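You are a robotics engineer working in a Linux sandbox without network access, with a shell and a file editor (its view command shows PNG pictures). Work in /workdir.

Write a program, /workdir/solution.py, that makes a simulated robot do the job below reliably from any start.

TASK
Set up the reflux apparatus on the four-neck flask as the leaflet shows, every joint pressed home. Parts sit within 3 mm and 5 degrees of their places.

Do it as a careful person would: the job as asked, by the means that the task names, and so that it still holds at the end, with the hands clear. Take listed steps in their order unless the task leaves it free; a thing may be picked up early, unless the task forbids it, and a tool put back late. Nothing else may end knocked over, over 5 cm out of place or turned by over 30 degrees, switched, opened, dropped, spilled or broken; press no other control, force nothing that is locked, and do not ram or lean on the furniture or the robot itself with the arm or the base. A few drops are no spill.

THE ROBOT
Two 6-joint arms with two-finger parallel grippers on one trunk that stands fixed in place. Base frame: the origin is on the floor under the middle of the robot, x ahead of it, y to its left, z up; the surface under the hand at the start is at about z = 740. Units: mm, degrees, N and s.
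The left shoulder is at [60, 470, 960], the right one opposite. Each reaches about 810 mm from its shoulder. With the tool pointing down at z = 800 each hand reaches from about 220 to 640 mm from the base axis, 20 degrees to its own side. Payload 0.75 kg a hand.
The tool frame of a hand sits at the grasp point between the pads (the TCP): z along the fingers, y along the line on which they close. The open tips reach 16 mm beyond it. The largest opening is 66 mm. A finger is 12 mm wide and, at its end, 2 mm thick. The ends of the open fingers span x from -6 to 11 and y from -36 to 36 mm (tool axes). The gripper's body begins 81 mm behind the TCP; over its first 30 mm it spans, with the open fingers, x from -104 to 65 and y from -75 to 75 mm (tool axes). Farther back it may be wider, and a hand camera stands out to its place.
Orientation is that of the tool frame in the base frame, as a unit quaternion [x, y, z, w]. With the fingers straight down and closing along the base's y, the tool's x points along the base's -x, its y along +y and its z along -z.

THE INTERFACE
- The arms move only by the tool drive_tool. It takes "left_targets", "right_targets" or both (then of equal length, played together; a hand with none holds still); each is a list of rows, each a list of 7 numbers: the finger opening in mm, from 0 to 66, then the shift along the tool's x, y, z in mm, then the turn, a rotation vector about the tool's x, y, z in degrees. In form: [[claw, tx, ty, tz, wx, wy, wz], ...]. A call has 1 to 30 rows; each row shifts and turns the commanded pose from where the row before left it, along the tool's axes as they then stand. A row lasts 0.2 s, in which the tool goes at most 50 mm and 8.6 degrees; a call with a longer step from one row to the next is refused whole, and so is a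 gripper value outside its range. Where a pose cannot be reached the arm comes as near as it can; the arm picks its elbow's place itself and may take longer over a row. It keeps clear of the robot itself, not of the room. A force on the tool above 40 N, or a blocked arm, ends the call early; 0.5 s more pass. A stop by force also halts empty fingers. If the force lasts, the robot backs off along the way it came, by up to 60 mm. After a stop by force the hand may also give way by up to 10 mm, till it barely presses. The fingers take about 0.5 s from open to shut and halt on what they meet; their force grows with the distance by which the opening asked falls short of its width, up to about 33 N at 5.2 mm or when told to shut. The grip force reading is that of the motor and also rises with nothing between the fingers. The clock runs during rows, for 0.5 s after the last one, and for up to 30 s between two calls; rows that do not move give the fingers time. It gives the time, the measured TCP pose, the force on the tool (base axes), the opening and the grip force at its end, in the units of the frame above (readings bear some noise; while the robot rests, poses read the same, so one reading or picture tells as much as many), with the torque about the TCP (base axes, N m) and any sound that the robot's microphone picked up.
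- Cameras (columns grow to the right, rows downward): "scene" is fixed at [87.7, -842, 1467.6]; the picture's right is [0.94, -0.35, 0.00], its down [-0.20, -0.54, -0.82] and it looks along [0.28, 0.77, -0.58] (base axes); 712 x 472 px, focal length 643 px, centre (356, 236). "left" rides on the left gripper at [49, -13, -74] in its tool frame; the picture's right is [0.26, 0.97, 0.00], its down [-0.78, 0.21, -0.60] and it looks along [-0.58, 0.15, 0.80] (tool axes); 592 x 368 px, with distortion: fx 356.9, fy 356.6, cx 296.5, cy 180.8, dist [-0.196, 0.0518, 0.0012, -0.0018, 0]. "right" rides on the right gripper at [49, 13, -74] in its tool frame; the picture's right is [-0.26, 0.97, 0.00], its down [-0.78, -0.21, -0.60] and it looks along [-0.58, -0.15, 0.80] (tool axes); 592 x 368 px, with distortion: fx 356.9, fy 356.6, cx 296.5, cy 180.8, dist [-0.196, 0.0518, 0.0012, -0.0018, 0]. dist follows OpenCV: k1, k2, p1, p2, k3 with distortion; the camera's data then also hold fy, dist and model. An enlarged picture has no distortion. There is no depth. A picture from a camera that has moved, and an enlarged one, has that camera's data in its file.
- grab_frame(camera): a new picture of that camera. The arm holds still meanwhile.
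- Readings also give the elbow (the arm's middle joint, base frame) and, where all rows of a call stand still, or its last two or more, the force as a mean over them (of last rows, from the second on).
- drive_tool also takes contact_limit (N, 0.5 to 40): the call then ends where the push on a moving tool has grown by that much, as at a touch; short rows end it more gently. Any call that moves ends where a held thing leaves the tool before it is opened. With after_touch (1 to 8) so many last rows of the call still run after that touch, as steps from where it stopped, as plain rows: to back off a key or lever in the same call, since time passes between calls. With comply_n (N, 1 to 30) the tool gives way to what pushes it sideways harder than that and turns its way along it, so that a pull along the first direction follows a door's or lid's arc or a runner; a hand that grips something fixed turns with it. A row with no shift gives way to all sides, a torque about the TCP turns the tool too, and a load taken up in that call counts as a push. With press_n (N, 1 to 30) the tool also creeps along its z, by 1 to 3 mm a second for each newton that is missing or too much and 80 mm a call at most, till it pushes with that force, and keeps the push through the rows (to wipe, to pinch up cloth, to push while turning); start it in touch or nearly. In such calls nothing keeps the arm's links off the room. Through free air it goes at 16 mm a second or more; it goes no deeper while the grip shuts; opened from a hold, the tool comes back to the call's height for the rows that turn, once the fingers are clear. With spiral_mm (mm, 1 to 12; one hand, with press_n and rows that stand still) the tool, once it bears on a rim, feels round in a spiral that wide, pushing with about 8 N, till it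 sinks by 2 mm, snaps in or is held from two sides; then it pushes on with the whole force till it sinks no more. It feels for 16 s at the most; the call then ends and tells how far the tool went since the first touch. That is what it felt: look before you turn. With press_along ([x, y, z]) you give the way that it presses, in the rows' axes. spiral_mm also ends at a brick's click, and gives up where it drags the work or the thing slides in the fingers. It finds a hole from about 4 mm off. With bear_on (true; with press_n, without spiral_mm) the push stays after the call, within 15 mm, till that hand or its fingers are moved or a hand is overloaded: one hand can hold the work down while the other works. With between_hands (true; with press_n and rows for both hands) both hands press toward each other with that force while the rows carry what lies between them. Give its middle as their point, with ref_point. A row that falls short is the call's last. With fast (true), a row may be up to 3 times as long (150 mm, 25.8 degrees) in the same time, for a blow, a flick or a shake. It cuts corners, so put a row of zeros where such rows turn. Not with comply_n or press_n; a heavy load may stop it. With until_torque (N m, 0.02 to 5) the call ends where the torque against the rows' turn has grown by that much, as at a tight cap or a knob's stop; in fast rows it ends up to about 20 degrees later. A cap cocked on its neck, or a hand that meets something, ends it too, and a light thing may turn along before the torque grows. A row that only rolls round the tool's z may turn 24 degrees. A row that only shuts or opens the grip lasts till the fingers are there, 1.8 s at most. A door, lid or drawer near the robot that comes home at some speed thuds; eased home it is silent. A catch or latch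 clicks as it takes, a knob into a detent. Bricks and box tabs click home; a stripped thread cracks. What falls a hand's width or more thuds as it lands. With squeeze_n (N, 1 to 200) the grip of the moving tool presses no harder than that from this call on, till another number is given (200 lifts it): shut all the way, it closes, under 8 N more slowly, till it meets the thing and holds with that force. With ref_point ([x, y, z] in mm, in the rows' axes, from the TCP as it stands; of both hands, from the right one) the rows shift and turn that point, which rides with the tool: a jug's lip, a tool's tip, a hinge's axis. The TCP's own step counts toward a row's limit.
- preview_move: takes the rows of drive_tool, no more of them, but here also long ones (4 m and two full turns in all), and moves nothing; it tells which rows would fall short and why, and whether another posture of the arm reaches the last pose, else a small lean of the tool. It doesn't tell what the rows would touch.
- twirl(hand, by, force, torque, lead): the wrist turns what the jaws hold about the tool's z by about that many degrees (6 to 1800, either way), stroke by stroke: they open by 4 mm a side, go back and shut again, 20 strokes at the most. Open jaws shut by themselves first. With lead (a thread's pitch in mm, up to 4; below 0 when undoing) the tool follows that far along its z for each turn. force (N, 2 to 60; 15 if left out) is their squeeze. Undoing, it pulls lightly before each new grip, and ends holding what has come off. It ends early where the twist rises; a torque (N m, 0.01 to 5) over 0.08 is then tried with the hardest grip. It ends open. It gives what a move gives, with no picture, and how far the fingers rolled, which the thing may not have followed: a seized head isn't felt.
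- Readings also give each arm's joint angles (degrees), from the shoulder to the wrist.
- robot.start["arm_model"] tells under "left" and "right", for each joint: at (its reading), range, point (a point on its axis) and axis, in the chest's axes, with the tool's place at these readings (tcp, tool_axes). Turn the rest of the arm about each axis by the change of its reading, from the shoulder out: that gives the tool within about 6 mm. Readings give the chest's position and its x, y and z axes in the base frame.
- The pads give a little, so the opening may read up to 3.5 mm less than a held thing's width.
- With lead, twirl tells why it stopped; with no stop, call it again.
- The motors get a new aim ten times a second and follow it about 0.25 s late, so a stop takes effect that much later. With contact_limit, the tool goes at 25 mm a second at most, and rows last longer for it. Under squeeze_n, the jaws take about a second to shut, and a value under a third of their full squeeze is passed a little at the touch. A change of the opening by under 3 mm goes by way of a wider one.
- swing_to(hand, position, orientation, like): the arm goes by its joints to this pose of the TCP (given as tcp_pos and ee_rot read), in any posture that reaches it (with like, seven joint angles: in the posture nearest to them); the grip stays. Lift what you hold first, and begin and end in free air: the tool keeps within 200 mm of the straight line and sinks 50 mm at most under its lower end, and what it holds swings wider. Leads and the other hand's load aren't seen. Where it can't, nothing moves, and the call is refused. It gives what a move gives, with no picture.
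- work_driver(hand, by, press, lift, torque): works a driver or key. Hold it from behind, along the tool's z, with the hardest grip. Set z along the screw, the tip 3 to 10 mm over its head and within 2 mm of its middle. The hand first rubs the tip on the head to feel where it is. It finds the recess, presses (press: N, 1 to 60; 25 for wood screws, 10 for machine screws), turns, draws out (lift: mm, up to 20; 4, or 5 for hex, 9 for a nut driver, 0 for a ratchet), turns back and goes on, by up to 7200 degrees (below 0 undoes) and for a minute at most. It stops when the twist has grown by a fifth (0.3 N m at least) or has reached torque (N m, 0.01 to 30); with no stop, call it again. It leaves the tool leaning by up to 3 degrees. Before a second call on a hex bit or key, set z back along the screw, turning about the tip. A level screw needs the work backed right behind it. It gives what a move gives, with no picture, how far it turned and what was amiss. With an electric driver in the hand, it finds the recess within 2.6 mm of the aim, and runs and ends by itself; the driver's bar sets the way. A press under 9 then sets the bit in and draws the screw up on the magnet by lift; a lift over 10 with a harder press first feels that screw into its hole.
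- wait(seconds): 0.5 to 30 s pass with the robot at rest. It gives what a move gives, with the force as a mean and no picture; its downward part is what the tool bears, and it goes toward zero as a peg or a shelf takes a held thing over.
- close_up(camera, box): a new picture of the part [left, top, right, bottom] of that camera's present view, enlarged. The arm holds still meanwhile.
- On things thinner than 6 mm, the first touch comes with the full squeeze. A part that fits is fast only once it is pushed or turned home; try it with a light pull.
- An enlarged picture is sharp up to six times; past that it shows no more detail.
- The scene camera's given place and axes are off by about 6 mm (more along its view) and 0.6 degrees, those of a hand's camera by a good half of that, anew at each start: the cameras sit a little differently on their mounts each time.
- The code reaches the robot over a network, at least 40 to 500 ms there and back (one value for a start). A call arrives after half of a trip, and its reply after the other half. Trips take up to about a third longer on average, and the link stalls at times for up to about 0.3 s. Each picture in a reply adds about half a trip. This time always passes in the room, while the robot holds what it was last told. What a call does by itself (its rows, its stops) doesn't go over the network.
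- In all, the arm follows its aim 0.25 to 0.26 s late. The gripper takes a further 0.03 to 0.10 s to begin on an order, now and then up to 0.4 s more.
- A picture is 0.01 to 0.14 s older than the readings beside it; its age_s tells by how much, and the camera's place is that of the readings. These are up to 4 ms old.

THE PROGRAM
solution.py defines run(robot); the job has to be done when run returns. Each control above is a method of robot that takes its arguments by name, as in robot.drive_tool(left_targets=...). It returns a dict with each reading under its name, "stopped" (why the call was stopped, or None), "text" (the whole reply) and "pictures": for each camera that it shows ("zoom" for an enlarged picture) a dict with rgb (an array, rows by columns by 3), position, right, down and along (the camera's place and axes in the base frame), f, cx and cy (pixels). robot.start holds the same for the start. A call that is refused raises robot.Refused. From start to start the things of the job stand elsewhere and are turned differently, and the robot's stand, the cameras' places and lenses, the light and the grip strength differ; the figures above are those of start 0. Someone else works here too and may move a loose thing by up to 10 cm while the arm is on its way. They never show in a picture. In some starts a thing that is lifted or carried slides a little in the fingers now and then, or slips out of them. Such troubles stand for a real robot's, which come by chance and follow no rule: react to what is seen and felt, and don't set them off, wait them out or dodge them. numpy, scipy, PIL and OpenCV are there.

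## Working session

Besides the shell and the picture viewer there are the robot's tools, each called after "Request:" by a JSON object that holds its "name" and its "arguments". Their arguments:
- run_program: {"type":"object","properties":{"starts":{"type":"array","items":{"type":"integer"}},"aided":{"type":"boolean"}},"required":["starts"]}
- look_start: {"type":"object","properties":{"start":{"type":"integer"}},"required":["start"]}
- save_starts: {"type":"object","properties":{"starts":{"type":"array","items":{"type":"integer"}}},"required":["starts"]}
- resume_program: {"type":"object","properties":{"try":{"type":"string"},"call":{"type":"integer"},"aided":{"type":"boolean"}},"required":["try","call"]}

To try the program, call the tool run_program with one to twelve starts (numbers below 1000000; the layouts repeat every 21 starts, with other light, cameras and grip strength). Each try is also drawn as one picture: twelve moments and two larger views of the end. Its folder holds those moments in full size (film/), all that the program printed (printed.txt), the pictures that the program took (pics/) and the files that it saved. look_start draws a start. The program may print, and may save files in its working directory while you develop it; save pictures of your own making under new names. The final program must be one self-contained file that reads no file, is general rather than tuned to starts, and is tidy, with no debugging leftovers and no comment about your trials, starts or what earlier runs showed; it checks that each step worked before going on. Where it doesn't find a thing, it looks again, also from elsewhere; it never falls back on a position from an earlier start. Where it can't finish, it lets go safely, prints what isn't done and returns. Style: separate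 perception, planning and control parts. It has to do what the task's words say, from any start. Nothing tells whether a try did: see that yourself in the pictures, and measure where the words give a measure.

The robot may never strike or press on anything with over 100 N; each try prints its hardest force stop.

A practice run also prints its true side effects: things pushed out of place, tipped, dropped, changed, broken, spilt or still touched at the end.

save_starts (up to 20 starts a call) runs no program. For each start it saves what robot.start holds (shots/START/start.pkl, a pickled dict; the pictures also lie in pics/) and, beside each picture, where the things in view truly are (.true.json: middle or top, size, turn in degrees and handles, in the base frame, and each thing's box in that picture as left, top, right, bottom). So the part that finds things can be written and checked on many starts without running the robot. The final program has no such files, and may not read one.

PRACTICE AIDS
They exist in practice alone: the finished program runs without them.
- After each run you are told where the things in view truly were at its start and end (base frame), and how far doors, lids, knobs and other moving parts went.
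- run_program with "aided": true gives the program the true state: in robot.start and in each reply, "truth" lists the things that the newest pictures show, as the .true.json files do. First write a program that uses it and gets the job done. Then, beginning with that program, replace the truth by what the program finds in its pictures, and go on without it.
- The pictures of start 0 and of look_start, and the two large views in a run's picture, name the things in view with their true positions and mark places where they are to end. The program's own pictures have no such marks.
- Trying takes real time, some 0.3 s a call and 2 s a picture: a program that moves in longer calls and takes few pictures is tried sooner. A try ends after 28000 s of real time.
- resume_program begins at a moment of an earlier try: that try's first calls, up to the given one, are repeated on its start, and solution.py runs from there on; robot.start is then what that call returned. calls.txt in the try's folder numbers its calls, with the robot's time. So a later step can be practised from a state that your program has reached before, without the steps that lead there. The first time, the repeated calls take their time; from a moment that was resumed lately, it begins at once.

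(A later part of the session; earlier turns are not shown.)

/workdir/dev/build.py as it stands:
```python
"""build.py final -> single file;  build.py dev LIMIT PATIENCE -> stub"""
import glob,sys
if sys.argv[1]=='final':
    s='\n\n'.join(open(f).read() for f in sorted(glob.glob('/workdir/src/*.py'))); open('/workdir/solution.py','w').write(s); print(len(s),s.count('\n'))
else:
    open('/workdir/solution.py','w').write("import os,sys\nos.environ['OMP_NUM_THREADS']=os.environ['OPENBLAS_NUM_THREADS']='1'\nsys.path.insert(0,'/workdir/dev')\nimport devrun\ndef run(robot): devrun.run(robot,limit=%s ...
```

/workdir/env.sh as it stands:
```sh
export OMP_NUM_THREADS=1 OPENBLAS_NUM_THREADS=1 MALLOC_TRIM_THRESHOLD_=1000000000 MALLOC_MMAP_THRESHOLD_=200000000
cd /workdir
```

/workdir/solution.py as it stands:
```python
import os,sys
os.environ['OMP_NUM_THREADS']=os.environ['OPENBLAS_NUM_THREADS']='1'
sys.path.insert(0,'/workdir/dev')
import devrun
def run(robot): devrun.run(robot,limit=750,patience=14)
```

Request:
{"name": "run_program", "arguments": {"starts": [2060,2073,2074,2059,2070,2065,2068,2072,2076,2062], "aided": true}}

```text
start 2060: the program ran to its end; ended at 922 s after 433 calls; force stops 0; side effects: none; picture: runs/030_start2060/film.png
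truly, at the start (base frame, mm): red septum middle [370.0, -130.0, 761.0], turned 121.0 degrees; thermometer adapter middle [563.0, -371.0, 751.0], turned -168.0 degrees; dropping funnel middle [431.0, -189.0, 830.0], turned -78.0 degrees; bulb condenser middle [616.0, 137.0, 834.0], turned 127.0 degrees; yellow thermometer middle [476.0, 132.0, 861.0], turned -65.0 degrees; drying tube middle [294.0, -335.0, 783.0], turned -18.0 degrees; filter base middle [460.0, 580.0, 817.0], turned -90.0 degrees; pressure plate middle [350.0, 690.0, 751.0], turned -90.0 degrees; clamp knob middle [350.0, 480.0, 754.0], turned -90.0 degrees; filter hood middle [500.0, 440.0, 784.0], turned -90.0 degrees; glassware holder middle [440.0, -312.0, 759.0], turned -77.0 degrees; leaflet middle [689.0, 580.0, 873.0], turned -90.0 degrees; scrap tray middle [365.0, 345.0, 754.0], turned -90.0 degrees; clogged cartridge middle [520.0, 330.0, 770.0], turned -90.0 degrees; leaflet middle [685.0, -189.0, 873.0], turned -91.0 degrees
truly, at the end (base frame, mm): red septum middle [403.0, -100.0, 880.0], turned 120.0 degrees; thermometer adapter middle [450.0, -150.0, 887.0], turned 153.0 degrees; dropping funnel middle [447.0, -22.0, 942.0], turned -91.0 degrees; bulb condenser middle [460.0, -100.0, 961.0], turned -91.0 degrees; yellow thermometer middle [450.0, -148.0, 882.0], turned -109.0 degrees; green stopper middle [450.0, 18.0, 1019.0], turned 63.0 degrees; drying tube middle [450.0, -100.0, 1072.0], turned -85.0 degrees; liner lid middle [375.0, -740.0, 747.0], turned -90.0 degrees; glassware holder middle [440.0, -312.0, 759.0], turned -76.0 degrees; white liner middle [465.0, -740.0, 785.0], turned -90.0 degrees; scrap tray middle [365.0, 345.0, 754.0], turned -90.0 degrees
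Going over it again: things near the adapter may have moved.
The adapter is home.
The septum is home.
The condenser is home.
The funnel is home.
The drying tube is home.
The stopper is home.
The thermometer is home.
The apparatus is set up.

start 2073: the program ran to its end; ended at 877 s after 395 calls; force stops 0; side effects: none; picture: runs/030_start2073/film.png
truly, at the start (base frame, mm): red septum middle [298.0, -205.0, 761.0], turned -34.0 degrees; thermometer adapter middle [306.0, 55.0, 769.0], turned 53.0 degrees; dropping funnel middle [563.0, 365.0, 830.0], turned -162.0 degrees; bulb condenser middle [316.0, 202.0, 834.0], turned -148.0 degrees; yellow thermometer middle [544.0, 303.0, 861.0], turned -97.0 degrees; green stopper middle [451.0, 5.0, 762.0], turned 144.0 degrees; drying tube middle [459.0, 219.0, 754.0], turned 2.0 degrees; glassware holder middle [405.0, -71.0, 759.0], turned -73.0 degrees; glassware holder middle [544.0, 303.0, 782.0], turned -97.0 degrees; clogged cartridge middle [520.0, 530.0, 770.0], turned -90.0 degrees; scrap tray middle [365.0, 545.0, 754.0], turned -90.0 degrees; filter hood middle [500.0, 640.0, 784.0], turned -90.0 degrees; clamp knob middle [350.0, 680.0, 754.0], turned -90.0 degrees
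truly, at the end (base frame, mm): red septum middle [403.0, 100.0, 880.0], turned -169.0 degrees; thermometer adapter middle [450.0, 50.0, 887.0], turned 17.0 degrees; dropping funnel middle [447.0, 179.0, 942.0], turned -93.0 degrees; bulb condenser middle [460.0, 100.0, 961.0], turned -88.0 degrees; yellow thermometer middle [450.0, 52.0, 882.0], turned -33.0 degrees; green stopper middle [450.0, 218.0, 1019.0], turned -174.0 degrees; drying tube middle [450.0, 100.0, 1072.0], turned -75.0 degrees; scrap tray middle [365.0, 545.0, 754.0], turned -90.0 degrees; clamp knob middle [350.0, 680.0, 754.0], turned -90.0 degrees; filter hood middle [500.0, 640.0, 784.0], turned -90.0 degrees; clogged cartridge middle [520.0, 530.0, 770.0], turned -90.0 degrees; filter base middle [460.0, 780.0, 817.0], turned -90.0 degrees; glassware holder middle [544.0, 303.0, 782.0], turned -97.0 degrees
The adapter is home.
The septum is home.
The condenser is home.
The funnel is home.
The drying tube is home.
Going over it again: things near the stopper may have moved.
The stopper is home.
The thermometer is home.
The apparatus is set up.

start 2074: the program ran to its end; ended at 766 s after 390 calls; force stops 0; side effects: none; picture: runs/030_start2074/film.png
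truly, at the start (base frame, mm): red septum middle [290.0, -56.0, 761.0], turned 93.0 degrees; thermometer adapter middle [379.0, -373.0, 769.0], turned 12.0 degrees; dropping funnel middle [519.0, -1.0, 830.0], turned 122.0 degrees; bulb condenser middle [306.0, 125.0, 834.0], turned -154.0 degrees; yellow thermometer middle [443.0, 138.0, 861.0], turned -67.0 degrees; green stopper middle [494.0, -164.0, 774.0], turned -160.0 degrees; drying tube middle [342.0, -171.0, 783.0], turned -5.0 degrees; glassware holder middle [443.0, 138.0, 782.0], turned -67.0 degrees; glassware holder middle [430.0, -300.0, 759.0], turned -90.0 degrees; scrap tray middle [365.0, 345.0, 754.0], turned -90.0 degrees; leaflet middle [688.0, -194.0, 873.0], turned -93.0 degrees; clogged cartridge middle [520.0, 330.0, 770.0], turned -90.0 degrees
truly, at the end (base frame, mm): red septum middle [403.0, -100.0, 880.0], turned 102.0 degrees; thermometer adapter middle [450.0, -150.0, 887.0], turned 7.0 degrees; dropping funnel middle [447.0, -22.0, 942.0], turned -91.0 degrees; bulb condenser middle [460.0, -100.0, 961.0], turned -88.0 degrees; yellow thermometer middle [450.0, -148.0, 882.0], turned -126.0 degrees; green stopper middle [450.0, 18.0, 1019.0], turned 160.0 degrees; drying tube middle [450.0, -100.0, 1072.0], turned -18.0 degrees; clamp knob middle [350.0, 480.0, 754.0], turned -90.0 degrees; filter base middle [460.0, 580.0, 817.0], turned -90.0 degrees; filter hood middle [500.0, 440.0, 784.0], turned -90.0 degrees; scrap tray middle [365.0, 345.0, 754.0], turned -90.0 degrees; pressure plate middle [350.0, 690.0, 751.0], turned -90.0 degrees; clogged cartridge middle [520.0, 330.0, 770.0], turned -90.0 degrees; leaflet middle [689.0, 580.0, 873.0], turned -90.0 degrees
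The adapter is home.
The septum is home.
The condenser is home.
The funnel is home.
The drying tube is home.
Going over it again: the stopper did not snap home.
The stopper is home.
The thermometer is home.
The apparatus is set up.

start 2059: the program ran to its end; ended at 1085 s after 479 calls; force stops 0; side effects: none; picture: runs/030_start2059/film.png
truly, at the start (base frame, mm): red septum middle [292.0, -115.0, 761.0], turned 5.0 degrees; thermometer adapter middle [272.0, -14.0, 769.0], turned -37.0 degrees; dropping funnel middle [440.0, 72.0, 830.0], turned -136.0 degrees; bulb condenser middle [394.0, 177.0, 834.0], turned 174.0 degrees; yellow thermometer middle [477.0, 128.0, 861.0], turned -82.0 degrees; green stopper middle [489.0, -15.0, 774.0], turned 7.0 degrees; drying tube middle [433.0, -296.0, 783.0], turned 10.0 degrees; filter base middle [410.0, 630.0, 817.0], turned -90.0 degrees; pressure plate middle [300.0, 740.0, 751.0], turned -90.0 degrees; clamp knob middle [300.0, 530.0, 754.0], turned -90.0 degrees; filter hood middle [450.0, 490.0, 784.0], turned -90.0 degrees; leaflet middle [639.0, 630.0, 873.0], turned -90.0 degrees; glassware holder middle [377.0, -237.0, 759.0], turned -94.0 degrees; scrap tray middle [315.0, 395.0, 754.0], turned -90.0 degrees; clogged cartridge middle [470.0, 380.0, 770.0], turned -90.0 degrees; leaflet middle [626.0, -170.0, 873.0], turned -91.0 degrees
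truly, at the end (base frame, mm): red septum middle [353.0, -50.0, 880.0], turned 30.0 degrees; thermometer adapter middle [400.0, -100.0, 887.0], turned -79.0 degrees; dropping funnel middle [396.0, 28.0, 942.0], turned -90.0 degrees; bulb condenser middle [410.0, -50.0, 961.0], turned -89.0 degrees; yellow thermometer middle [400.0, -98.0, 882.0], turned -83.0 degrees; green stopper middle [400.0, 68.0, 1019.0], turned -17.0 degrees; drying tube middle [400.0, -50.0, 1072.0], turned -4.0 degrees; clamp knob middle [300.0, 530.0, 754.0], turned -90.0 degrees; filter base middle [410.0, 630.0, 817.0], turned -90.0 degrees; white liner middle [415.0, -690.0, 785.0], turned -90.0 degrees; liner lid middle [325.0, -690.0, 747.0], turned -90.0 degrees; filter hood middle [450.0, 490.0, 784.0], turned -90.0 degrees; scrap tray middle [315.0, 395.0, 754.0], turned -90.0 degrees; red gasket middle [300.0, -810.0, 769.0], turned -90.0 degrees; glassware holder middle [377.0, -237.0, 759.0], turned -94.0 degrees; reactor head middle [410.0, -810.0, 781.0], turned -90.0 degrees
Going over it again: the thermometer sits otherwise in the fingers than it did.
The adapter is home.
The septum is home.
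The condenser is home.
The funnel is home.
The drying tube is home.
The stopper is home.
The thermometer is home.
The apparatus is set up.

start 2070: the program ran to its end; ended at 684 s after 359 calls; force stops 0; side effects: none; picture: runs/030_start2070/film.png
truly, at the start (base frame, mm): red septum middle [455.0, -51.0, 761.0], turned -32.0 degrees; thermometer adapter middle [541.0, -24.0, 769.0], turned -14.0 degrees; dropping funnel middle [327.0, -90.0, 830.0], turned -71.0 degrees; bulb condenser middle [324.0, 123.0, 834.0], turned -117.0 degrees; yellow thermometer middle [435.0, 74.0, 861.0], turned -78.0 degrees; green stopper middle [401.0, -39.0, 762.0], turned 96.0 degrees; drying tube middle [407.0, -277.0, 783.0], turned -30.0 degrees; pressure plate middle [350.0, 640.0, 751.0], turned -90.0 degrees; filter base middle [460.0, 530.0, 817.0], turned -90.0 degrees; glassware holder middle [430.0, -350.0, 759.0], turned -90.0 degrees; leaflet middle [679.0, -237.0, 873.0], turned -90.0 degrees; clamp knob middle [350.0, 430.0, 754.0], turned -90.0 degrees; filter hood middle [500.0, 390.0, 784.0], turned -90.0 degrees; leaflet middle [689.0, 530.0, 873.0], turned -90.0 degrees
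truly, at the end (base frame, mm): red septum middle [403.0, -150.0, 880.0], turned -78.0 degrees; thermometer adapter middle [450.0, -200.0, 887.0], turned -65.0 degrees; dropping funnel middle [447.0, -72.0, 942.0], turned -88.0 degrees; bulb condenser middle [461.0, -150.0, 961.0], turned -90.0 degrees; yellow thermometer middle [450.0, -198.0, 882.0], turned -115.0 degrees; green stopper middle [450.0, -32.0, 1019.0], turned 116.0 degrees; drying tube middle [450.0, -150.0, 1072.0], turned 16.0 degrees; clamp knob middle [350.0, 430.0, 754.0], turned -90.0 degrees; filter base middle [460.0, 530.0, 817.0], turned -90.0 degrees; pressure plate middle [350.0, 640.0, 751.0], turned -90.0 degrees; filter hood middle [500.0, 390.0, 784.0], turned -90.0 degrees; glassware holder middle [430.0, -350.0, 759.0], turned -90.0 degrees; scrap tray middle [365.0, 295.0, 754.0], turned -90.0 degrees; liner lid middle [375.0, -790.0, 747.0], turned -90.0 degrees; clogged cartridge middle [520.0, 280.0, 770.0], turned -90.0 degrees; white liner middle [465.0, -790.0, 785.0], turned -90.0 degrees
The adapter is home.
The septum is home.
The condenser is home.
The funnel is home.
The drying tube is home.
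The stopper is home.
The thermometer is home.
The apparatus is set up.

start 2065: the program ran to its end; ended at 960 s after 427 calls; force stops 0; side effects: none; picture: runs/030_start2065/film.png
truly, at the start (base frame, mm): red septum middle [303.0, -124.0, 761.0], turned -141.0 degrees; thermometer adapter middle [413.0, -297.0, 769.0], turned 180.0 degrees; dropping funnel middle [613.0, -163.0, 818.0], turned 178.0 degrees; bulb condenser middle [545.0, -121.0, 770.0], turned 140.0 degrees; yellow thermometer middle [435.0, 37.0, 861.0], turned -91.0 degrees; green stopper middle [370.0, -308.0, 762.0], turned -23.0 degrees; drying tube middle [613.0, -69.0, 783.0], turned 36.0 degrees; glassware holder middle [435.0, 37.0, 782.0], turned -91.0 degrees; scrap tray middle [365.0, 245.0, 754.0], turned -90.0 degrees; clogged cartridge middle [520.0, 230.0, 770.0], turned -90.0 degrees
truly, at the end (base frame, mm): red septum middle [403.0, -200.0, 880.0], turned -126.0 degrees; thermometer adapter middle [450.0, -250.0, 887.0], turned 153.0 degrees; dropping funnel middle [447.0, -122.0, 942.0], turned -91.0 degrees; bulb condenser middle [461.0, -200.0, 961.0], turned -90.0 degrees; yellow thermometer middle [450.0, -248.0, 882.0], turned -128.0 degrees; green stopper middle [450.0, -82.0, 1019.0], turned 9.0 degrees; drying tube middle [450.0, -200.0, 1072.0], turned -25.0 degrees; pressure plate middle [350.0, 590.0, 751.0], turned -90.0 degrees; clamp knob middle [350.0, 380.0, 754.0], turned -90.0 degrees; filter base middle [460.0, 480.0, 817.0], turned -90.0 degrees; filter hood middle [500.0, 340.0, 784.0], turned -90.0 degrees; scrap tray middle [365.0, 245.0, 754.0], turned -90.0 degrees; leaflet middle [689.0, 480.0, 873.0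], turned -90.0 degrees
Going over it again: things near the drying tube may have moved.
The adapter is home.
The septum is home.
The condenser is home.
The funnel is home.
The drying tube is home.
The stopper is home.
The thermometer is home.
The apparatus is set up.

start 2068: the program ran to its end; ended at 914 s after 427 calls; force stops 0; side effects: none; picture: runs/030_start2068/film.png
truly, at the start (base frame, mm): red septum middle [317.0, -368.0, 761.0], turned 67.0 degrees; thermometer adapter middle [409.0, -83.0, 769.0], turned -137.0 degrees; dropping funnel middle [539.0, -256.0, 842.0], turned 81.0 degrees; bulb condenser middle [367.0, -230.0, 834.0], turned -154.0 degrees; yellow thermometer middle [477.0, 15.0, 861.0], turned -90.0 degrees; green stopper middle [469.0, -314.0, 762.0], turned -16.0 degrees; drying tube middle [547.0, -97.0, 783.0], turned 52.0 degrees; glassware holder middle [477.0, 15.0, 782.0], turned -90.0 degrees; scrap tray middle [365.0, 245.0, 754.0], turned -90.0 degrees; glassware holder middle [397.0, -422.0, 759.0], turned -89.0 degrees; clogged cartridge middle [520.0, 230.0, 770.0], turned -90.0 degrees
truly, at the end (base frame, mm): red septum middle [403.0, -200.0, 880.0], turned 27.0 degrees; thermometer adapter middle [450.0, -250.0, 887.0], turned 170.0 degrees; dropping funnel middle [447.0, -122.0, 942.0], turned -89.0 degrees; bulb condenser middle [460.0, -200.0, 961.0], turned -88.0 degrees; yellow thermometer middle [450.0, -248.0, 882.0], turned -111.0 degrees; green stopper middle [450.0, -82.0, 1019.0], turned 40.0 degrees; drying tube middle [450.0, -200.0, 1072.0], turned 44.0 degrees; pressure plate middle [350.0, 590.0, 751.0], turned -90.0 degrees; clamp knob middle [350.0,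 380.0, 754.0], turned -90.0 degrees; filter base middle [460.0, 480.0, 817.0], turned -90.0 degrees; filter hood middle [500.0, 340.0, 784.0], turned -90.0 degrees; scrap tray middle [365.0, 245.0, 754.0], turned -90.0 degrees; leaflet middle [689.0, 480.0, 873.0], turned -90.0 degrees
The adapter is home.
The septum is home.
The condenser is home.
Going over it again: things near the funnel may have moved.
The funnel is home.
The drying tube is home.
The stopper is home.
The thermometer is home.
The apparatus is set up.

start 2072: the program ran to its end; ended at 855 s after 388 calls; force stops 0; side effects: none; picture: runs/030_start2072/film.png
truly, at the start (base frame, mm): red septum middle [401.0, -337.0, 761.0], turned -90.0 degrees; thermometer adapter middle [477.0, -145.0, 769.0], turned -61.0 degrees; dropping funnel middle [282.0, 77.0, 830.0], turned 93.0 degrees; bulb condenser middle [405.0, -210.0, 780.0], turned -18.0 degrees; yellow thermometer middle [395.0, 195.0, 861.0], turned -101.0 degrees; green stopper middle [456.0, -218.0, 778.0], turned 124.0 degrees; drying tube middle [234.0, -290.0, 754.0], turned 95.0 degrees; glassware holder middle [399.0, -258.0, 759.0], turned -89.0 degrees; leaflet middle [646.0, -174.0, 873.0], turned -91.0 degrees; glassware holder middle [395.0, 195.0, 782.0], turned -101.0 degrees
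truly, at the end (base frame, mm): red septum middle [353.0, -50.0, 880.0], turned -37.0 degrees; thermometer adapter middle [400.0, -100.0, 887.0], turned -37.0 degrees; dropping funnel middle [397.0, 28.0, 942.0], turned -90.0 degrees; bulb condenser middle [410.0, -50.0, 961.0], turned -89.0 degrees; yellow thermometer middle [400.0, -98.0, 882.0], turned -159.0 degrees; green stopper middle [400.0, 68.0, 1019.0], turned 54.0 degrees; drying tube middle [400.0, -50.0, 1072.0], turned -118.0 degrees; clamp knob middle [300.0, 530.0, 754.0], turned -90.0 degrees; filter hood middle [450.0, 490.0, 784.0], turned -90.0 degrees; filter base middle [410.0, 630.0, 817.0], turned -90.0 degrees; scrap tray middle [315.0, 395.0, 754.0], turned -90.0 degrees; white liner middle [415.0, -690.0, 785.0], turned -90.0 degrees; liner lid middle [325.0, -690.0, 747.0], turned -90.0 degrees; clogged cartridge middle [470.0, 380.0, 770.0], turned -90.0 degrees; pressure plate middle [300.0, 740.0, 751.0], turned -90.0 degrees; glassware holder middle [399.0, -258.0, 759.0], turned -89.0 degrees
The adapter is home.
The septum is home.
The condenser is home.
The funnel is home.
The drying tube is home.
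The stopper is home.
The thermometer is home.
The apparatus is set up.

start 2076: the program ran to its end; ended at 950 s after 475 calls; force stops 0; side effects: none; picture: runs/030_start2076/film.png
truly, at the start (base frame, mm): red septum middle [521.0, -248.0, 762.0], turned 50.0 degrees; thermometer adapter middle [343.0, -125.0, 769.0], turned 49.0 degrees; dropping funnel middle [401.0, 271.0, 846.0], turned -74.0 degrees; bulb condenser middle [503.0, -177.0, 775.0], turned -101.0 degrees; yellow thermometer middle [441.0, 225.0, 861.0], turned -109.0 degrees; green stopper middle [376.0, -31.0, 762.0], turned -118.0 degrees; drying tube middle [393.0, 86.0, 783.0], turned -131.0 degrees; glassware holder middle [390.0, -236.0, 759.0], turned -82.0 degrees; glassware holder middle [441.0, 225.0, 782.0], turned -109.0 degrees
truly, at the end (base frame, mm): red septum middle [403.0, 0.0, 880.0], turned 98.0 degrees; thermometer adapter middle [450.0, -50.0, 887.0], turned 23.0 degrees; dropping funnel middle [446.0, 78.0, 942.0], turned -90.0 degrees; bulb condenser middle [461.0, 0.0, 961.0], turned -90.0 degrees; yellow thermometer middle [450.0, -48.0, 882.0], turned -89.0 degrees; green stopper middle [450.0, 118.0, 1019.0], turned -90.0 degrees; drying tube middle [450.0, 0.0, 1072.0], turned -151.0 degrees; clamp knob middle [350.0, 580.0, 754.0], turned -90.0 degrees; scrap tray middle [365.0, 445.0, 754.0], turned -90.0 degrees; filter hood middle [500.0, 540.0, 784.0], turned -90.0 degrees; filter base middle [460.0, 680.0, 817.0], turned -90.0 degrees; clogged cartridge middle [520.0, 430.0, 770.0], turned -90.0 degrees; pressure plate middle [350.0, 790.0, 751.0], turned -90.0 degrees; glassware holder middle [389.0, -237.0, 759.0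], turned -83.0 degrees; glassware holder middle [441.0, 225.0, 782.0], turned -109.0 degrees
Going over it again: the right arm was stopped: stopped in row 13 (right hand): the held thing left the tool; the commanded pose is now the measured one.
The adapter is home.
Going over it again: things near the septum may have moved.
The septum is home.
Going over it again: things near the condenser may have moved.
The condenser is home.
The funnel faces the wrong way.
The funnel is home.
The drying tube is home.
The stopper is home.
The thermometer is home.
The apparatus is set up.

start 2062: the program ran to its end; ended at 750 s after 380 calls; force stops 0; side effects: none; picture: runs/030_start2062/film.png
truly, at the start (base frame, mm): red septum middle [407.0, -75.0, 761.0], turned 94.0 degrees; thermometer adapter middle [349.0, -247.0, 769.0], turned -124.0 degrees; dropping funnel middle [532.0, 364.0, 757.0], turned -100.0 degrees; bulb condenser middle [337.0, 73.0, 834.0], turned 124.0 degrees; yellow thermometer middle [467.0, 298.0, 861.0], turned -91.0 degrees; green stopper middle [549.0, -227.0, 762.0], turned 131.0 degrees; drying tube middle [328.0, -2.0, 783.0], turned 100.0 degrees; glassware holder middle [388.0, -185.0, 759.0], turned -85.0 degrees; glassware holder middle [467.0, 298.0, 782.0], turned -92.0 degrees
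truly, at the end (base frame, mm): red septum middle [403.0, 50.0, 880.0], turned 113.0 degrees; thermometer adapter middle [450.0, 0.0, 887.0], turned -131.0 degrees; dropping funnel middle [447.0, 128.0, 942.0], turned -89.0 degrees; bulb condenser middle [460.0, 50.0, 961.0], turned -92.0 degrees; yellow thermometer middle [450.0, 2.0, 882.0], turned -97.0 degrees; green stopper middle [450.0, 168.0, 1019.0], turned -89.0 degrees; drying tube middle [450.0, 50.0, 1072.0], turned 103.0 degrees; liner lid middle [375.0, -590.0, 747.0], turned -90.0 degrees; white liner middle [465.0, -590.0, 785.0], turned -90.0 degrees; red gasket middle [350.0, -710.0, 769.0], turned -90.0 degrees; parts board middle [415.0, -710.0, 755.0], turned -90.0 degrees; reactor head middle [460.0, -710.0, 781.0], turned -90.0 degrees
The adapter is home.
The septum is home.
The condenser is home.
The funnel is home.
The drying tube is home.
The stopper is home.
The thermometer is home.
The apparatus is set up.
```

```bash
cd /workdir && . ./env.sh && cat tmp/plan.log; tail -3 tmp/d.log; cat tmp/lg.sh; tmp/lg.sh 030_start2076 220 | sed -n 1,140p
```

```text
1008 34 [] 
1009 103 [] funn r h166 a-40 m21.9 REST rack [ 294. -231.] 1 True | ther l h164 a-40 m16.0 REST stand [437. 276.] 0 True
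1010 16 [] cond l h122 a-50 m24.4 >>r h86 a-90 m8.5/8.2
1011 15 [] 
1012 42 [] stop r h34 a20 m10.8 REST rack [ 360. -188.] 1 True
1013 27 [] 
1014 20 [] 
1015 63 [] dryi r h59 a-40 m22.1 REST rack [ 514. -400.] 1 True | funn r h106 a-50 m20.2 >>l h166 a40 m8.4/8.3
1016 34 [] 
1017 27 [] 
1018 98 [] dryi r h59 a20 m21.4 REST rack [ 482. -420.] 1 True | funn r h163 a20 m24.2 >>l h91 a-70 m8.2/8.0
1019 38 [] 
1020 30 [] 
1021 32 [] 
1022 61 [] cond r h174 a-40 m24.4 >>l h98 a-55 m8.2/8.4
3957 100
3000 1913 0.581 held 0.81 seated 0.82 inverted 0.76 recall 0.864 median 1.65 p90 4.01 false/pic 6.53
6001 3399 0.545 held 0.88 seated 0.85 inverted 0.75 recall 0.873 median 1.50 p90 3.72 false/pic 5.22
sed 's/ gauge.*//' /workdir/runs/$1*/log.txt | cut -c1-${2:-210} | grep -v look_at
   0    0   0  survey
  25   57  10   take_stock v8,9,10,11,12,13
  25   57  32    lacks [] sept[3, 0, -2] adap[1, -1, 0] funn[-1, 0, 0] cond[1, 1, 0] ther[-2, 0, -1] stop[0, 0, 0] dryi[-1, 0, 0]
  25   57  32   find adapter,septum,condenser,funnel,drying tube,stopper,thermometer,holder,rack,leaflet v8,9,10,11,12,13
  35  106  44    sept[2, 0, -1] adap[1, -1, 0] funn[-1, 0, 0] cond[0, 1, 0] ther[-2, 0, 0] stop[0, 0, 0] dryi[-1, 0, 0]
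  35  106  44   sept[2, 0, -1] adap[1, -1, 0] funn[-1, 0, 0] cond[0, 1, 0] ther[-2, 0, 0] stop[0, 0, 0] dryi[-1, 0, 0]
  40  117  46   over v19,20,21
  40  117  50   in_the_way condenser
  40  117  57  pick condenser <r h110 a-55 o60 m16.3 stan [477, -85, 752] q[27, 46, 75, 17, 61, -90]>
  43  136  57     track condenser True v22 4/4/1 144:0.81; cond[0, 1, 0]
  45  139  58     track condenser True v23 6/5/0 182:0.92; cond[0, 0, -1]
  49  144  58    close [ -5.7   0.  114. ] [ -5.   -0.5 114.4] [ -4.8  -0.8 113.8]
  49  144  58    width 32.6 of 34.0
  52  146  59    track condenser True v24,25 6/6/0 141:0.85; 3/3/1 60:0.77; cond[0, 0, 0]
  52  146  63  put condenser <r h111 a-52 o60 m5.7 stan [325, 170, 739] q[62, 51, 65, -132, -28, -74]>
  53  156  64   # drive_tool stopped in row 13 (right hand): the held thing left the tool; the commanded pose is now the measured one []
  53  156  64   !! the right arm was stopped: stopped in row 13 (right hand): the held thing left the tool; the commanded pose is now the measured one
  57  157  65  find condenser v26,27,28
  60  163  66   cond[1, 1, 0]
  65  172  67   over v31,32,33
  65  172  74   in_the_way None
  65  172  75  pick adapter <r h46 a0 o50 m19.3 stan [346, -122, 740] q[53, 34, 95, -7, 52, 34]>
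  69  188  76     track adapter True v34 3/2/0 79:0.89; adap[0, -1, 0]
  71  191  76     track adapter True v35 3/3/0 95:0.91; adap[1, -1, 0]
  77  198  76    close [-0.  -0.  52.5] [ 0.1 -0.1 51.5] [-0.   0.7 52.2]
  77  198  76    width 23.0 of 24.0
  80  200  77    track adapter True v36,37 3/3/0 73:0.85; 1/1/0 60:0.74; adap[0, 0, 0]
  80  200  77  put adapter <r h45 a0 o50 m8.6 stan [453, -34, 861] q[42, 35, 72, 17, 58, 37]>
  83  204  77     track adapter True v38,39 3/2/0 73:0.78; 0/0/0 0:0.50; adap[0, 1, -1]
  85  210  78     track adapter True v38,39,40 3/2/0 73:0.78; 0/0/0 0:0.50; 2/0/0 76:0.78; adap[0, 0, -1]
  85  210  78    aim sd 0.53 change [-0.1 -0.2  0.4 -0.   0.1  0. ]
 100  225  78    # drive_tool None ['heard: snap']
 100  225  78   descend 38:0.4/2.5 33:-1.0/0.6 30:0.7/1.2 28:-1.6/0.6 25:-0.3/1.1 23:0.5/0.9 21:1.1/1.1 18:0.2/0.8 13:2.0/1.6 9:1.8/0.4 4:2.4/0.2 2:2.0/0.5 0:1.1/0.1 -2:2.5/0.7 -3:2.9/0.4 F [-4.  2. -0.] [-8. -9.  3.]
 108  237  80   over v41,42,43 adap 0.0/0.0
 108  237  81  pick septum <r h42 a20 o38 m17.5 stan [521, -243, 741] q[24, 38, 88, 6, 43, -19]>
 111  244  81     track septum False v44 3/2/1 67:0.28; sept[4, 0, 0]
 112  244  82     track septum True v44,45 3/3/0 61:0.90; 3/3/0 70:0.91; sept[1, 0, 0]
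 112  244  82    !! things near the septum may have moved
 116  250  84   over v46,47,48 adap 0.1/0.0
 116  250  86  pick septum <r h40 a-40 o51 m17.0 stan [521, -244, 741] q[17, 34, 108, 70, 28, 65]>
 121  264  86     track septum True v49 3/3/0 68:0.88; sept[1, 0, 1]
 123  268  87     track septum True v50 3/2/0 63:0.89; sept[1, 0, 0]
 129  276  87    close [-0.  -7.4 45.8] [-0.  -7.3 45.1] [ 0.  -7.3 45.2]
 129  276  87    width 24.2 of 25.2
 132  278  90    track septum True v51,52 3/2/0 33:0.86; 0/0/0 0:0.50; sept[3, 1, 0]
 132  278  90  put septum <r h40 a-39 o51 m8.5 stan [416, 4, 861] q[51, 29, 88, 24, 33, 85]>
 136  288  92     track septum True v53,54 3/2/0 32:0.88; 0/0/0 0:0.50; sept[0, -1, 1]
 138  295  94     track septum True v53,54,55 3/2/0 33:0.88; 0/0/0 0:0.50; 3/2/0 63:0.90; sept[1, -1, 0]
 140  299  97     track septum True v53,54,55,56 3/2/0 33:0.88; 0/0/0 0:0.50; 3/2/0 63:0.85; 3/1/2 65:0.89; sept[1, 0, 1]
 140  299  97    aim sd 0.59 change [-0.5 -0.   1.2  1.1  0.2  0.6]
 153  314  97    # drive_tool None ['heard: snap']
 153  314  97   descend 38:-0.5/0.8 33:0.7/0.7 30:-0.1/1.8 28:-0.4/0.7 25:0.4/0.7 23:0.7/0.7 21:0.3/0.7 18:1.1/0.9 13:1.2/0.7 9:1.4/0.6 4:1.1/0.1 2:3.3/0.5 0:3.7/0.4 F [ 5. -1. -0.] [-8. -9.  5.]
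 161  328 100   over v57,58,59 adap 0.2/0.0 sept 0.0/0.0
 161  328 113  pick condenser <r h122 a-70 o47 m24.1 stan [518, -96, 757] q[23, 48, 76, 17, 52, -99]>
 164  350 114     track condenser True v60 5/4/1 175:0.72; cond[0, 0, 1]
 164  350 114    !! things near the condenser may have moved
 168  355 119   over v61,62,63 adap 0.2/0.0 sept 0.1/0.0
 168  355 129  pick condenser <r h174 a-100 o49 m23.7 stan [518, -96, 758] q[30, 45, 80, -26, 48, -65]>
 172  376 130     track condenser True v64 7/4/1 256:0.72; cond[0, 1, 1]
 174  379 130     track condenser True v65 6/5/0 247:0.78; cond[0, 1, 0]
 180  387 130    close [  0.    6.9 172.3] [ -0.1   6.  172.6] [ -0.1   6.  172.5]
 180  387 130    width 24.1 of 22.8
 183  389 133    track condenser True v66,67 5/3/1 123:0.69; 3/3/1 27:0.71; cond[0, 0, 1]
 183  389 139  hand_over condenser <r h174 a-89 o38 m8.3 stan [443, -105, 1027] q[75, 15, 113, -144, 53, -109]> <l h98 a-55 o47 m8.3 stan [443, -105, 1027] q[-41, 30, 75, -79, 62, -3]>
 187  408 141    track condenser True v68,69 6/2/0 158:0.76; 6/2/1 223:0.82; cond[1, 0, 0]
 190  415 142     track condenser True v70 4/1/1 130:0.73; cond[1, 0, 0]
 192  418 143     track condenser True v71 5/3/0 146:0.79; cond[1, -1, 1]
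 196  424 143    close [ -0.   -5.7 102. ] [ -0.3  -5.7 103.1] [ -0.2  -5.8 103. ]
 196  424 143    width 32.9 of 34.0
 201  428 145    track condenser True v72,73 5/0/0 121:0.94; 7/3/1 239:0.81; cond[0, -1, 1]
 201  428 145  put condenser <l h99 a-54 o60 m8.3 stan [453, 4, 866] q[-64, 36, 70, -123, -57, -88]>
 207  449 148     track condenser True v74,75 5/3/1 120:0.82; 7/6/0 229:0.81; cond[0, 0, 0]
 211  462 150     track condenser True v74,75,76 5/3/1 120:0.81; 7/6/0 229:0.80; 3/1/0 97:0.78; cond[0, 0, -1]
 211  462 150    aim sd 0.40 change [ 0.1 -0.7 -0.4 -0.1 -0.1  6.2]
 228  480 150    # drive_tool None ['heard: snap']
 228  480 150   descend 44:0.3/1.5 39:0.3/1.6 36:2.2/0.5 34:-2.6/0.5 31:-1.3/1.5 29:-3.3/1.2 26:-0.6/1.8 24:0.2/0.7 19:-0.0/0.6 14:-1.1/1.3 9:-0.9/0.8 4:-1.1/0.9 2:-0.2/0.6 0:1.1/0.2 -2:2.4/0.9 -3:3.9/0.8 -4:4.2/0.9 F [ 
 240  508 154   over v77,78,79 adap 0.2/0.0 sept 0.2/0.0 cond 0.1/0.0
 240  508 161  pick funnel <l h127 a20 o58 m19.2 stan [407, 277, 756] q[-30, 5, 121, 0, 34, -4]>
 245  524 162     track funnel True v81 4/1/0 113:0.78; funn[0, 0, 0]
 247  528 163     track funnel True v82 3/1/0 115:0.90; funn[1, -1, 0]
 252  535 163    close [  1.7   1.7 133.6] [  1.9   2.1 133.3] [  1.8  -0.  134.9]
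 252  535 163    width 30.9 of 32.0
 255  537 165    track funnel True v83,84 4/0/0 116:0.83; 6/4/0 214:0.74; funn[-1, 0, 0]
 255  537 165  put funnel <l h127 a20 o58 m8.5 stan [453, 42, 861] q[-35, 16, 95, -39, 38, 29]>
 258  543 167     track funnel True v85,86 4/0/0 119:0.86; 7/3/1 212:0.78; funn[0, -1, 1]
 260  548 170     track funnel True v85,86,87 4/0/0 117:0.88; 7/3/1 213:0.74; 5/3/0 148:0.78; funn[0, 0, 0]
 260  548 170    aim sd 0.47 change [0.1 0.1 0.7 0.  1.5 2.8]
 274  564 171    # drive_tool None ['heard: snap']
 274  564 171   descend 38:0.4/1.8 33:-0.7/1.0 30:-1.3/2.1 28:1.0/2.7 25:0.7/2.1 23:0.4/1.0 21:-0.0/1.1 18:1.0/1.7 13:2.4/2.1 9:2.0/2.4 4:1.3/2.6 2:1.3/1.9 0:1.6/1.8 -2:1.8/1.6 F [-0.  1.  6.] [-2. -1. -1.]
 285  584 176   over v88,89,90 adap 0.2/0.1 sept 0.1/0.0 cond 0.1/0.1 funn 0.1/0.0
 285  584 186   in_the_way None
 285  584 196  pick funnel <l h127 a20 o58 m19.4 stan [453, 42, 861] q[-39, 15, 94, -20, 37, -14]>
 288  609 197     track funnel True v92 3/1/0 107:0.89; funn[-1, -1, -1]
 290  613 198     track funnel True v93 3/2/0 110:0.90; funn[-1, 0, 0]
 294  619 198    close [  0.6   2.3 133.6] [  1.1   3.  133.7] [  0.8   2.9 133.6]
 294  619 198    width 30.8 of 32.0
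 295  621 198   # drive_tool None ['heard: pop']
 297  621 200    track funnel True v94,95 4/0/0 112:0.87; 5/3/1 199:0.77; funn[0, 1, 0]
 297  621 200  put funnel <l h127 a18 o58 m8.6 stan [453, 42, 861] q[-39, 16, 92, -19, 40, -20]>
 300  625 203     track funnel True v96,97 4/0/0 112:0.91; 5/4/1 196:0.83; funn[0, 0, 0]
 302  631 206     track funnel True v96,97,98 4/0/0 112:0.90; 5/4/1 197:0.80; 5/1/0 161:0.83; funn[0, 0, 0]
 302  631 206    aim sd 0.43 change [ 0.   0.1  0.1  0.  -0.1 -0.2]
 317  648 206    # drive_tool None ['heard: snap']
 317  648 206   descend 38:-0.9/0.8 33:-2.9/2.8 30:0.4/0.8 28:-1.4/1.4 25:-2.5/1.5 23:0.0/1.0 21:0.5/1.2 18:-1.5/0.2 13:0.1/1.7 9:0.3/0.9 4:0.5/1.2 2:0.2/0.2 0:1.5/1.0 -2:2.8/1.7 -3:3.4/1.0 F [-3.  5.  6.] [-0. -2.  0.]
 328  670 212   over v99,100,101 adap 0.2/0.1 sept 0.2/0.0 cond 0.1/0.1 funn 0.1/0.0
 328  670 213  pick drying tube <l h59 a55 o53 m18.9 stan [396, 91, 740] q[-68, 44, 93, 69, 61, -130]>
 331  679 214     track drying tube True v103 3/3/0 90:0.84; dryi[-1, 0, 0]
 333  682 216     track drying tube True v104 3/2/1 80:0.73; dryi[-1, 0, 0]
 338  690 216    close [-4.1 -4.1 63. ] [-3.6 -4.3 63.8] [-3.6 -4.3 63.8]
 338  690 216    width 25.3 of 27.0
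 341  692 218    track drying tube True v105,106 3/1/0 60:0.77; 3/2/0 75:0.82; dryi[0, 0, 0]
 341  692 218  put drying tube <l h59 a56 o52 m8.5 cond [453, 4, 1029] q[-64, 30, 57, 50, 66, -70]>
 345  702 222     track drying tube True v107,108 3/0/0 59:0.67; 3/0/0 90:0.72; dryi[0, 0, 0]
 348  714 226     track drying tube True v107,108,109 3/0/0 60:0.66; 3/0/0 90:0.74; 2/0/0 80:0.79; dryi[0, 0, 0]
 348  714 226    aim sd 0.62 change [-0.4  0.2 -0.1 -0.1 -0.1 -0. ]
 365  734 226    # drive_tool None ['heard: snap']
 365  734 226   descend 38:-2.0/1.5 33:3.1/1.3 30:-1.6/1.0 28:-0.9/1.0 25:1.1/0.4 23:2.4/0.7 20:0.4/0.8 18:-0.3/1.6 13:-0.9/1.1 9:0.3/0.9 4:-0.0/0.8 2:-0.2/0.6 0:1.3/0.6 -2:2.7/0.8 -3:4.2/0.7 -4:5.6/0.8 -6:6.1/0.3 F [ 2.
 374  750 231   over v110,111,112 adap 0.2/0.1 sept 0.1/0.0 cond 0.1/0.1 funn 0.3/0.0 dryi 0.0/0.0
 374  750 232  pick stopper <l h39 a55 o51 m17.4 stan [380, -27, 740] q[-71, 50, 86, 84, 44, -123]>
 378  762 233     track stopper True v113 3/3/0 87:0.81; stop[0, 0, 0]
 380  765 235     track stopper True v114 3/3/0 88:0.80; stop[0, 0, 0]
 388  776 235    close [-5.5 -1.5 43. ] [-6.  -1.4 43.8] [-6.4 -1.1 43.5]
 388  776 235    width 24.8 of 25.2
 391  778 237    track stopper True v115,116 3/1/1 80:0.83; 2/1/1 44:0.69; stop[0, 0, 1]
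 391  778 237  put stopper <l h39 a56 o52 m8.5 funn [453, 112, 999] q[-56, 11, 97, 56, 49, -116]>
 395  788 240     track stopper True v117,118 3/0/0 81:0.79; 2/0/0 79:0.68; stop[-1, 1, 1]
 397  793 244     track stopper True v117,118,119 3/0/0 81:0.79; 2/0/0 80:0.71; 2/0/0 99:0.71; stop[0, 0, 0]
 400  805 249     track stopper True v117,118,119,120 3/0/0 81:0.79; 2/0/0 79:0.66; 2/0/0 99:0.69; 3/1/0 100:0.60; stop[0, 1, 0]
 400  805 249    aim sd 0.66 change [-0.8  0.1  0.8 -0.1  0.  -0. ]
 414  823 249    # drive_tool None ['heard: snap']
 414  823 249   descend 38:0.3/1.1 33:0.0/1.4 30:0.9/0.7 27:-0.2/0.7 25:0.3/0.4 23:0.2/0.2 20:-1.0/0.7 18:-0.7/0.6 13:-1.4/1.4 9:-0.8/0.8 4:0.0/0.9 2:-0.1/0.5 0:1.1/0.2 -2:1.4/0.2 F [-2.  4.  2.] [ 0. -2.  2.]
 423  839 254   over v121,122,123 adap 0.2/0.1 sept 0.1/0.0 cond 0.1/0.1 funn 0.3/0.1 dryi 0.1/0.1 stop 0.0/0.0
 423  839 259  pick thermometer <l h164 a90 o33 m16.6 stan [442, 228, 756] q[-22, 24, 140, 25, -76, -8]>
 428  858 260     track thermometer True v124 2/2/1 62:0.92; ther[-2, 0, 0]
 430  861 261     track thermometer True v125 2/1/1 80:0.85; ther[-2, 0, 0]
 435  868 261    close [ -6.8   1.8 164. ] [ -7.4   1.4 163.7] [ -7.5   1.2 163.6]
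 435  868 261    width 5.5 of 7.0
 438  872 264    track thermometer True v126,127 1/1/0 36:0.73; 4/3/0 136:0.86; ther[0, 1, 1]
 438  872 264  put thermometer <l h162 a90 o32 m7.2 adap [453, 3, 790] q[-66, 44, 77, -73, -44, 78]>
 442  885 267     track thermometer True v128,129 1/1/0 37:0.77; 3/1/0 121:0.91; ther[1, 0, 2]
```

```bash
cd /workdir && . ./env.sh && cp -r src tmp/src_030 && python3 dev/build.py final && python3 -c "import solution; print('ok')"; for r in 2074 2073 2059; do tmp/lg.sh 030_start$r 260 | grep -B9 -A3 '!!'; echo; done
```

```text
395613 4780
ok
 277  559 149    close [ 4.7 -8.2 40.6] [ 4.8 -8.  40.7] [ 4.9 -7.  40.1]
 277  559 149    width 23.9 of 25.2
 280  561 151    track stopper True v78,79 3/0/1 61:0.83; 0/0/0 0:0.50; stop[0, 1, 0]
 280  561 151  put stopper <r h36 a55 o51 m6.5 funn [451, 8, 999] q[57, 33, 54, -19, 61, 8]>
 285  575 153     track stopper True v80,81 3/2/0 60:0.82; 2/0/0 89:0.78; stop[0, 0, 0]
 288  586 155     track stopper True v80,81,82 3/2/0 61:0.83; 2/0/0 92:0.79; 3/0/0 85:0.65; stop[-1, -1, 0]
 290  589 157     track stopper True v80,81,82,83 3/2/0 61:0.85; 2/0/0 92:0.76; 3/0/0 86:0.68; 2/0/0 81:0.75; stop[-1, 0, 0]
 290  589 157    aim sd 0.59 change [-0.1 -0.   0.1 -0.1 -0.1  0.1]
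 309  611 157   descend 38:-2.8/1.9 33:-0.6/0.4 30:-1.3/0.9 28:-0.1/0.4 25:0.2/0.6 23:0.4/1.1 20:-0.1/1.1 18:0.2/0.5 13:0.4/0.4 9:0.1/1.0 4:0.6/0.7 2:1.3/0.6 0:2.8/0.3 -2:4.1/0.2 -3:5.6/0.0 -4:6.9/0.0 -6:8.4/0.4 -8:9.8/0.4 -9:11.3/0.5 F [1. 0. 0.] [2. 6. 9.]
 312  615 157   !! the stopper did not snap home
 318  628 162   over v84,85,86 adap 0.2/0.1 sept 0.1/0.0 cond 0.2/0.1 funn 0.4/0.2 dryi 0.2/0.1 stop 2.7/2.1
 318  628 167   in_the_way None
 318  628 173  press stopper <l h39 a20 o51 m18.4 stan [451, 9, 1002] q[-45, 20, 76, -19, 44, 3]>

 261  586 151     track drying tube True v77,78,79 3/0/0 55:0.62; 4/1/0 105:0.77; 3/0/0 75:0.74; dryi[0, 0, 0]
 263  591 153     track drying tube True v77,78,79,80 3/0/0 56:0.65; 4/1/0 105:0.77; 3/0/0 72:0.72; 3/0/0 69:0.66; dryi[0, -1, 0]
 263  591 153    aim sd 0.61 change [-3.6  2.  -0.5 -2.5 -3.9 -0. ]
 277  610 153    # drive_tool None ['heard: snap']
 277  610 153   descend 38:-0.6/3.0 33:0.8/3.1 30:0.3/0.2 28:-0.0/1.0 25:-0.4/0.4 23:0.1/1.1 21:0.1/1.1 18:0.2/0.8 13:0.5/0.6 9:1.3/0.9 4:0.8/0.8 2:1.0/0.8 0:0.9/0.5 -2:1.6/0.2 F [ 1. -1.  3.] [-0. -3.  0.]
 286  628 158   over v81,82,83 adap 0.3/0.1 sept 0.1/0.0 cond 0.2/0.0 funn 0.3/0.0 dryi 0.0/0.0
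 286  628 159  pick stopper <l h39 a-40 o38 m16.9 stan [456, 9, 740] q[-63, 57, 61, 50, 58, 97]>
 291  648 161     track stopper False v84 3/2/1 71:0.43; stop[0, 2, 0]
 292  648 163     track stopper True v84,85 3/3/0 75:0.74; 3/2/1 83:0.88; stop[0, 0, -1]
 292  648 163    !! things near the stopper may have moved
 297  663 167   over v86,87,88 adap 0.3/0.1 sept 0.1/0.0 cond 0.2/0.0 funn 0.4/0.1 dryi 0.1/0.0
 297  663 168  pick stopper <l h42 a55 o51 m13.6 stan [455, 4, 739] q[-66, 63, 56, 62, 67, -107]>
 302  680 169     track stopper True v89 2/2/1 79:0.79; stop[0, 0, 0]

  73  209 107     track thermometer True v27 2/2/0 103:0.91; ther[-1, 1, 0]
  75  212 107     track thermometer True v28 3/2/1 118:0.88; ther[-1, 1, 0]
  83  223 107    close [ -1.5   5.5 180. ] [ -1.6   5.3 181.4] [ -1.8   5.6 181.1]
  83  223 107    width 5.5 of 7.0
  86  227 109    track thermometer True v29,30 2/1/0 21:0.84; 4/2/0 130:0.86; ther[-1, 1, 0]
  86  227 110  put thermometer <l h176 a-55 o32 m0.1 stan [428, 273, 751] q[-71, 37, 106, 41, 55, -140]>
  90  240 112     track thermometer True v31,32 2/2/0 19:0.81; 3/1/0 116:0.75; ther[-1, 0, 1]
  93  249 114     track thermometer True v31,32,33 2/2/0 21:0.81; 3/1/0 116:0.77; 2/1/0 72:0.93; ther[-1, 0, 1]
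  96  259 116     track thermometer True v31,32,33,34 2/2/0 19:0.80; 3/1/0 116:0.75; 2/1/0 72:0.93; 3/2/0 80:0.60; ther[-1, 0, 0]
  96  259 117    !! the thermometer sits otherwise in the fingers than it did
  96  259 139  put thermometer <l h176 a-52 o20 m3.6 stan [280, 18, 754] q[-29, 32, 129, 107, -48, -65]>
 103  312 145     track thermometer True v35,36 2/2/0 19:0.82; 3/1/0 103:0.80; ther[-1, 0, 2]
 105  319 148     track thermometer True v35,36,37 2/2/0 22:0.81; 3/1/0 101:0.82; 1/0/0 56:0.67; ther[-2, 3, 1]
```

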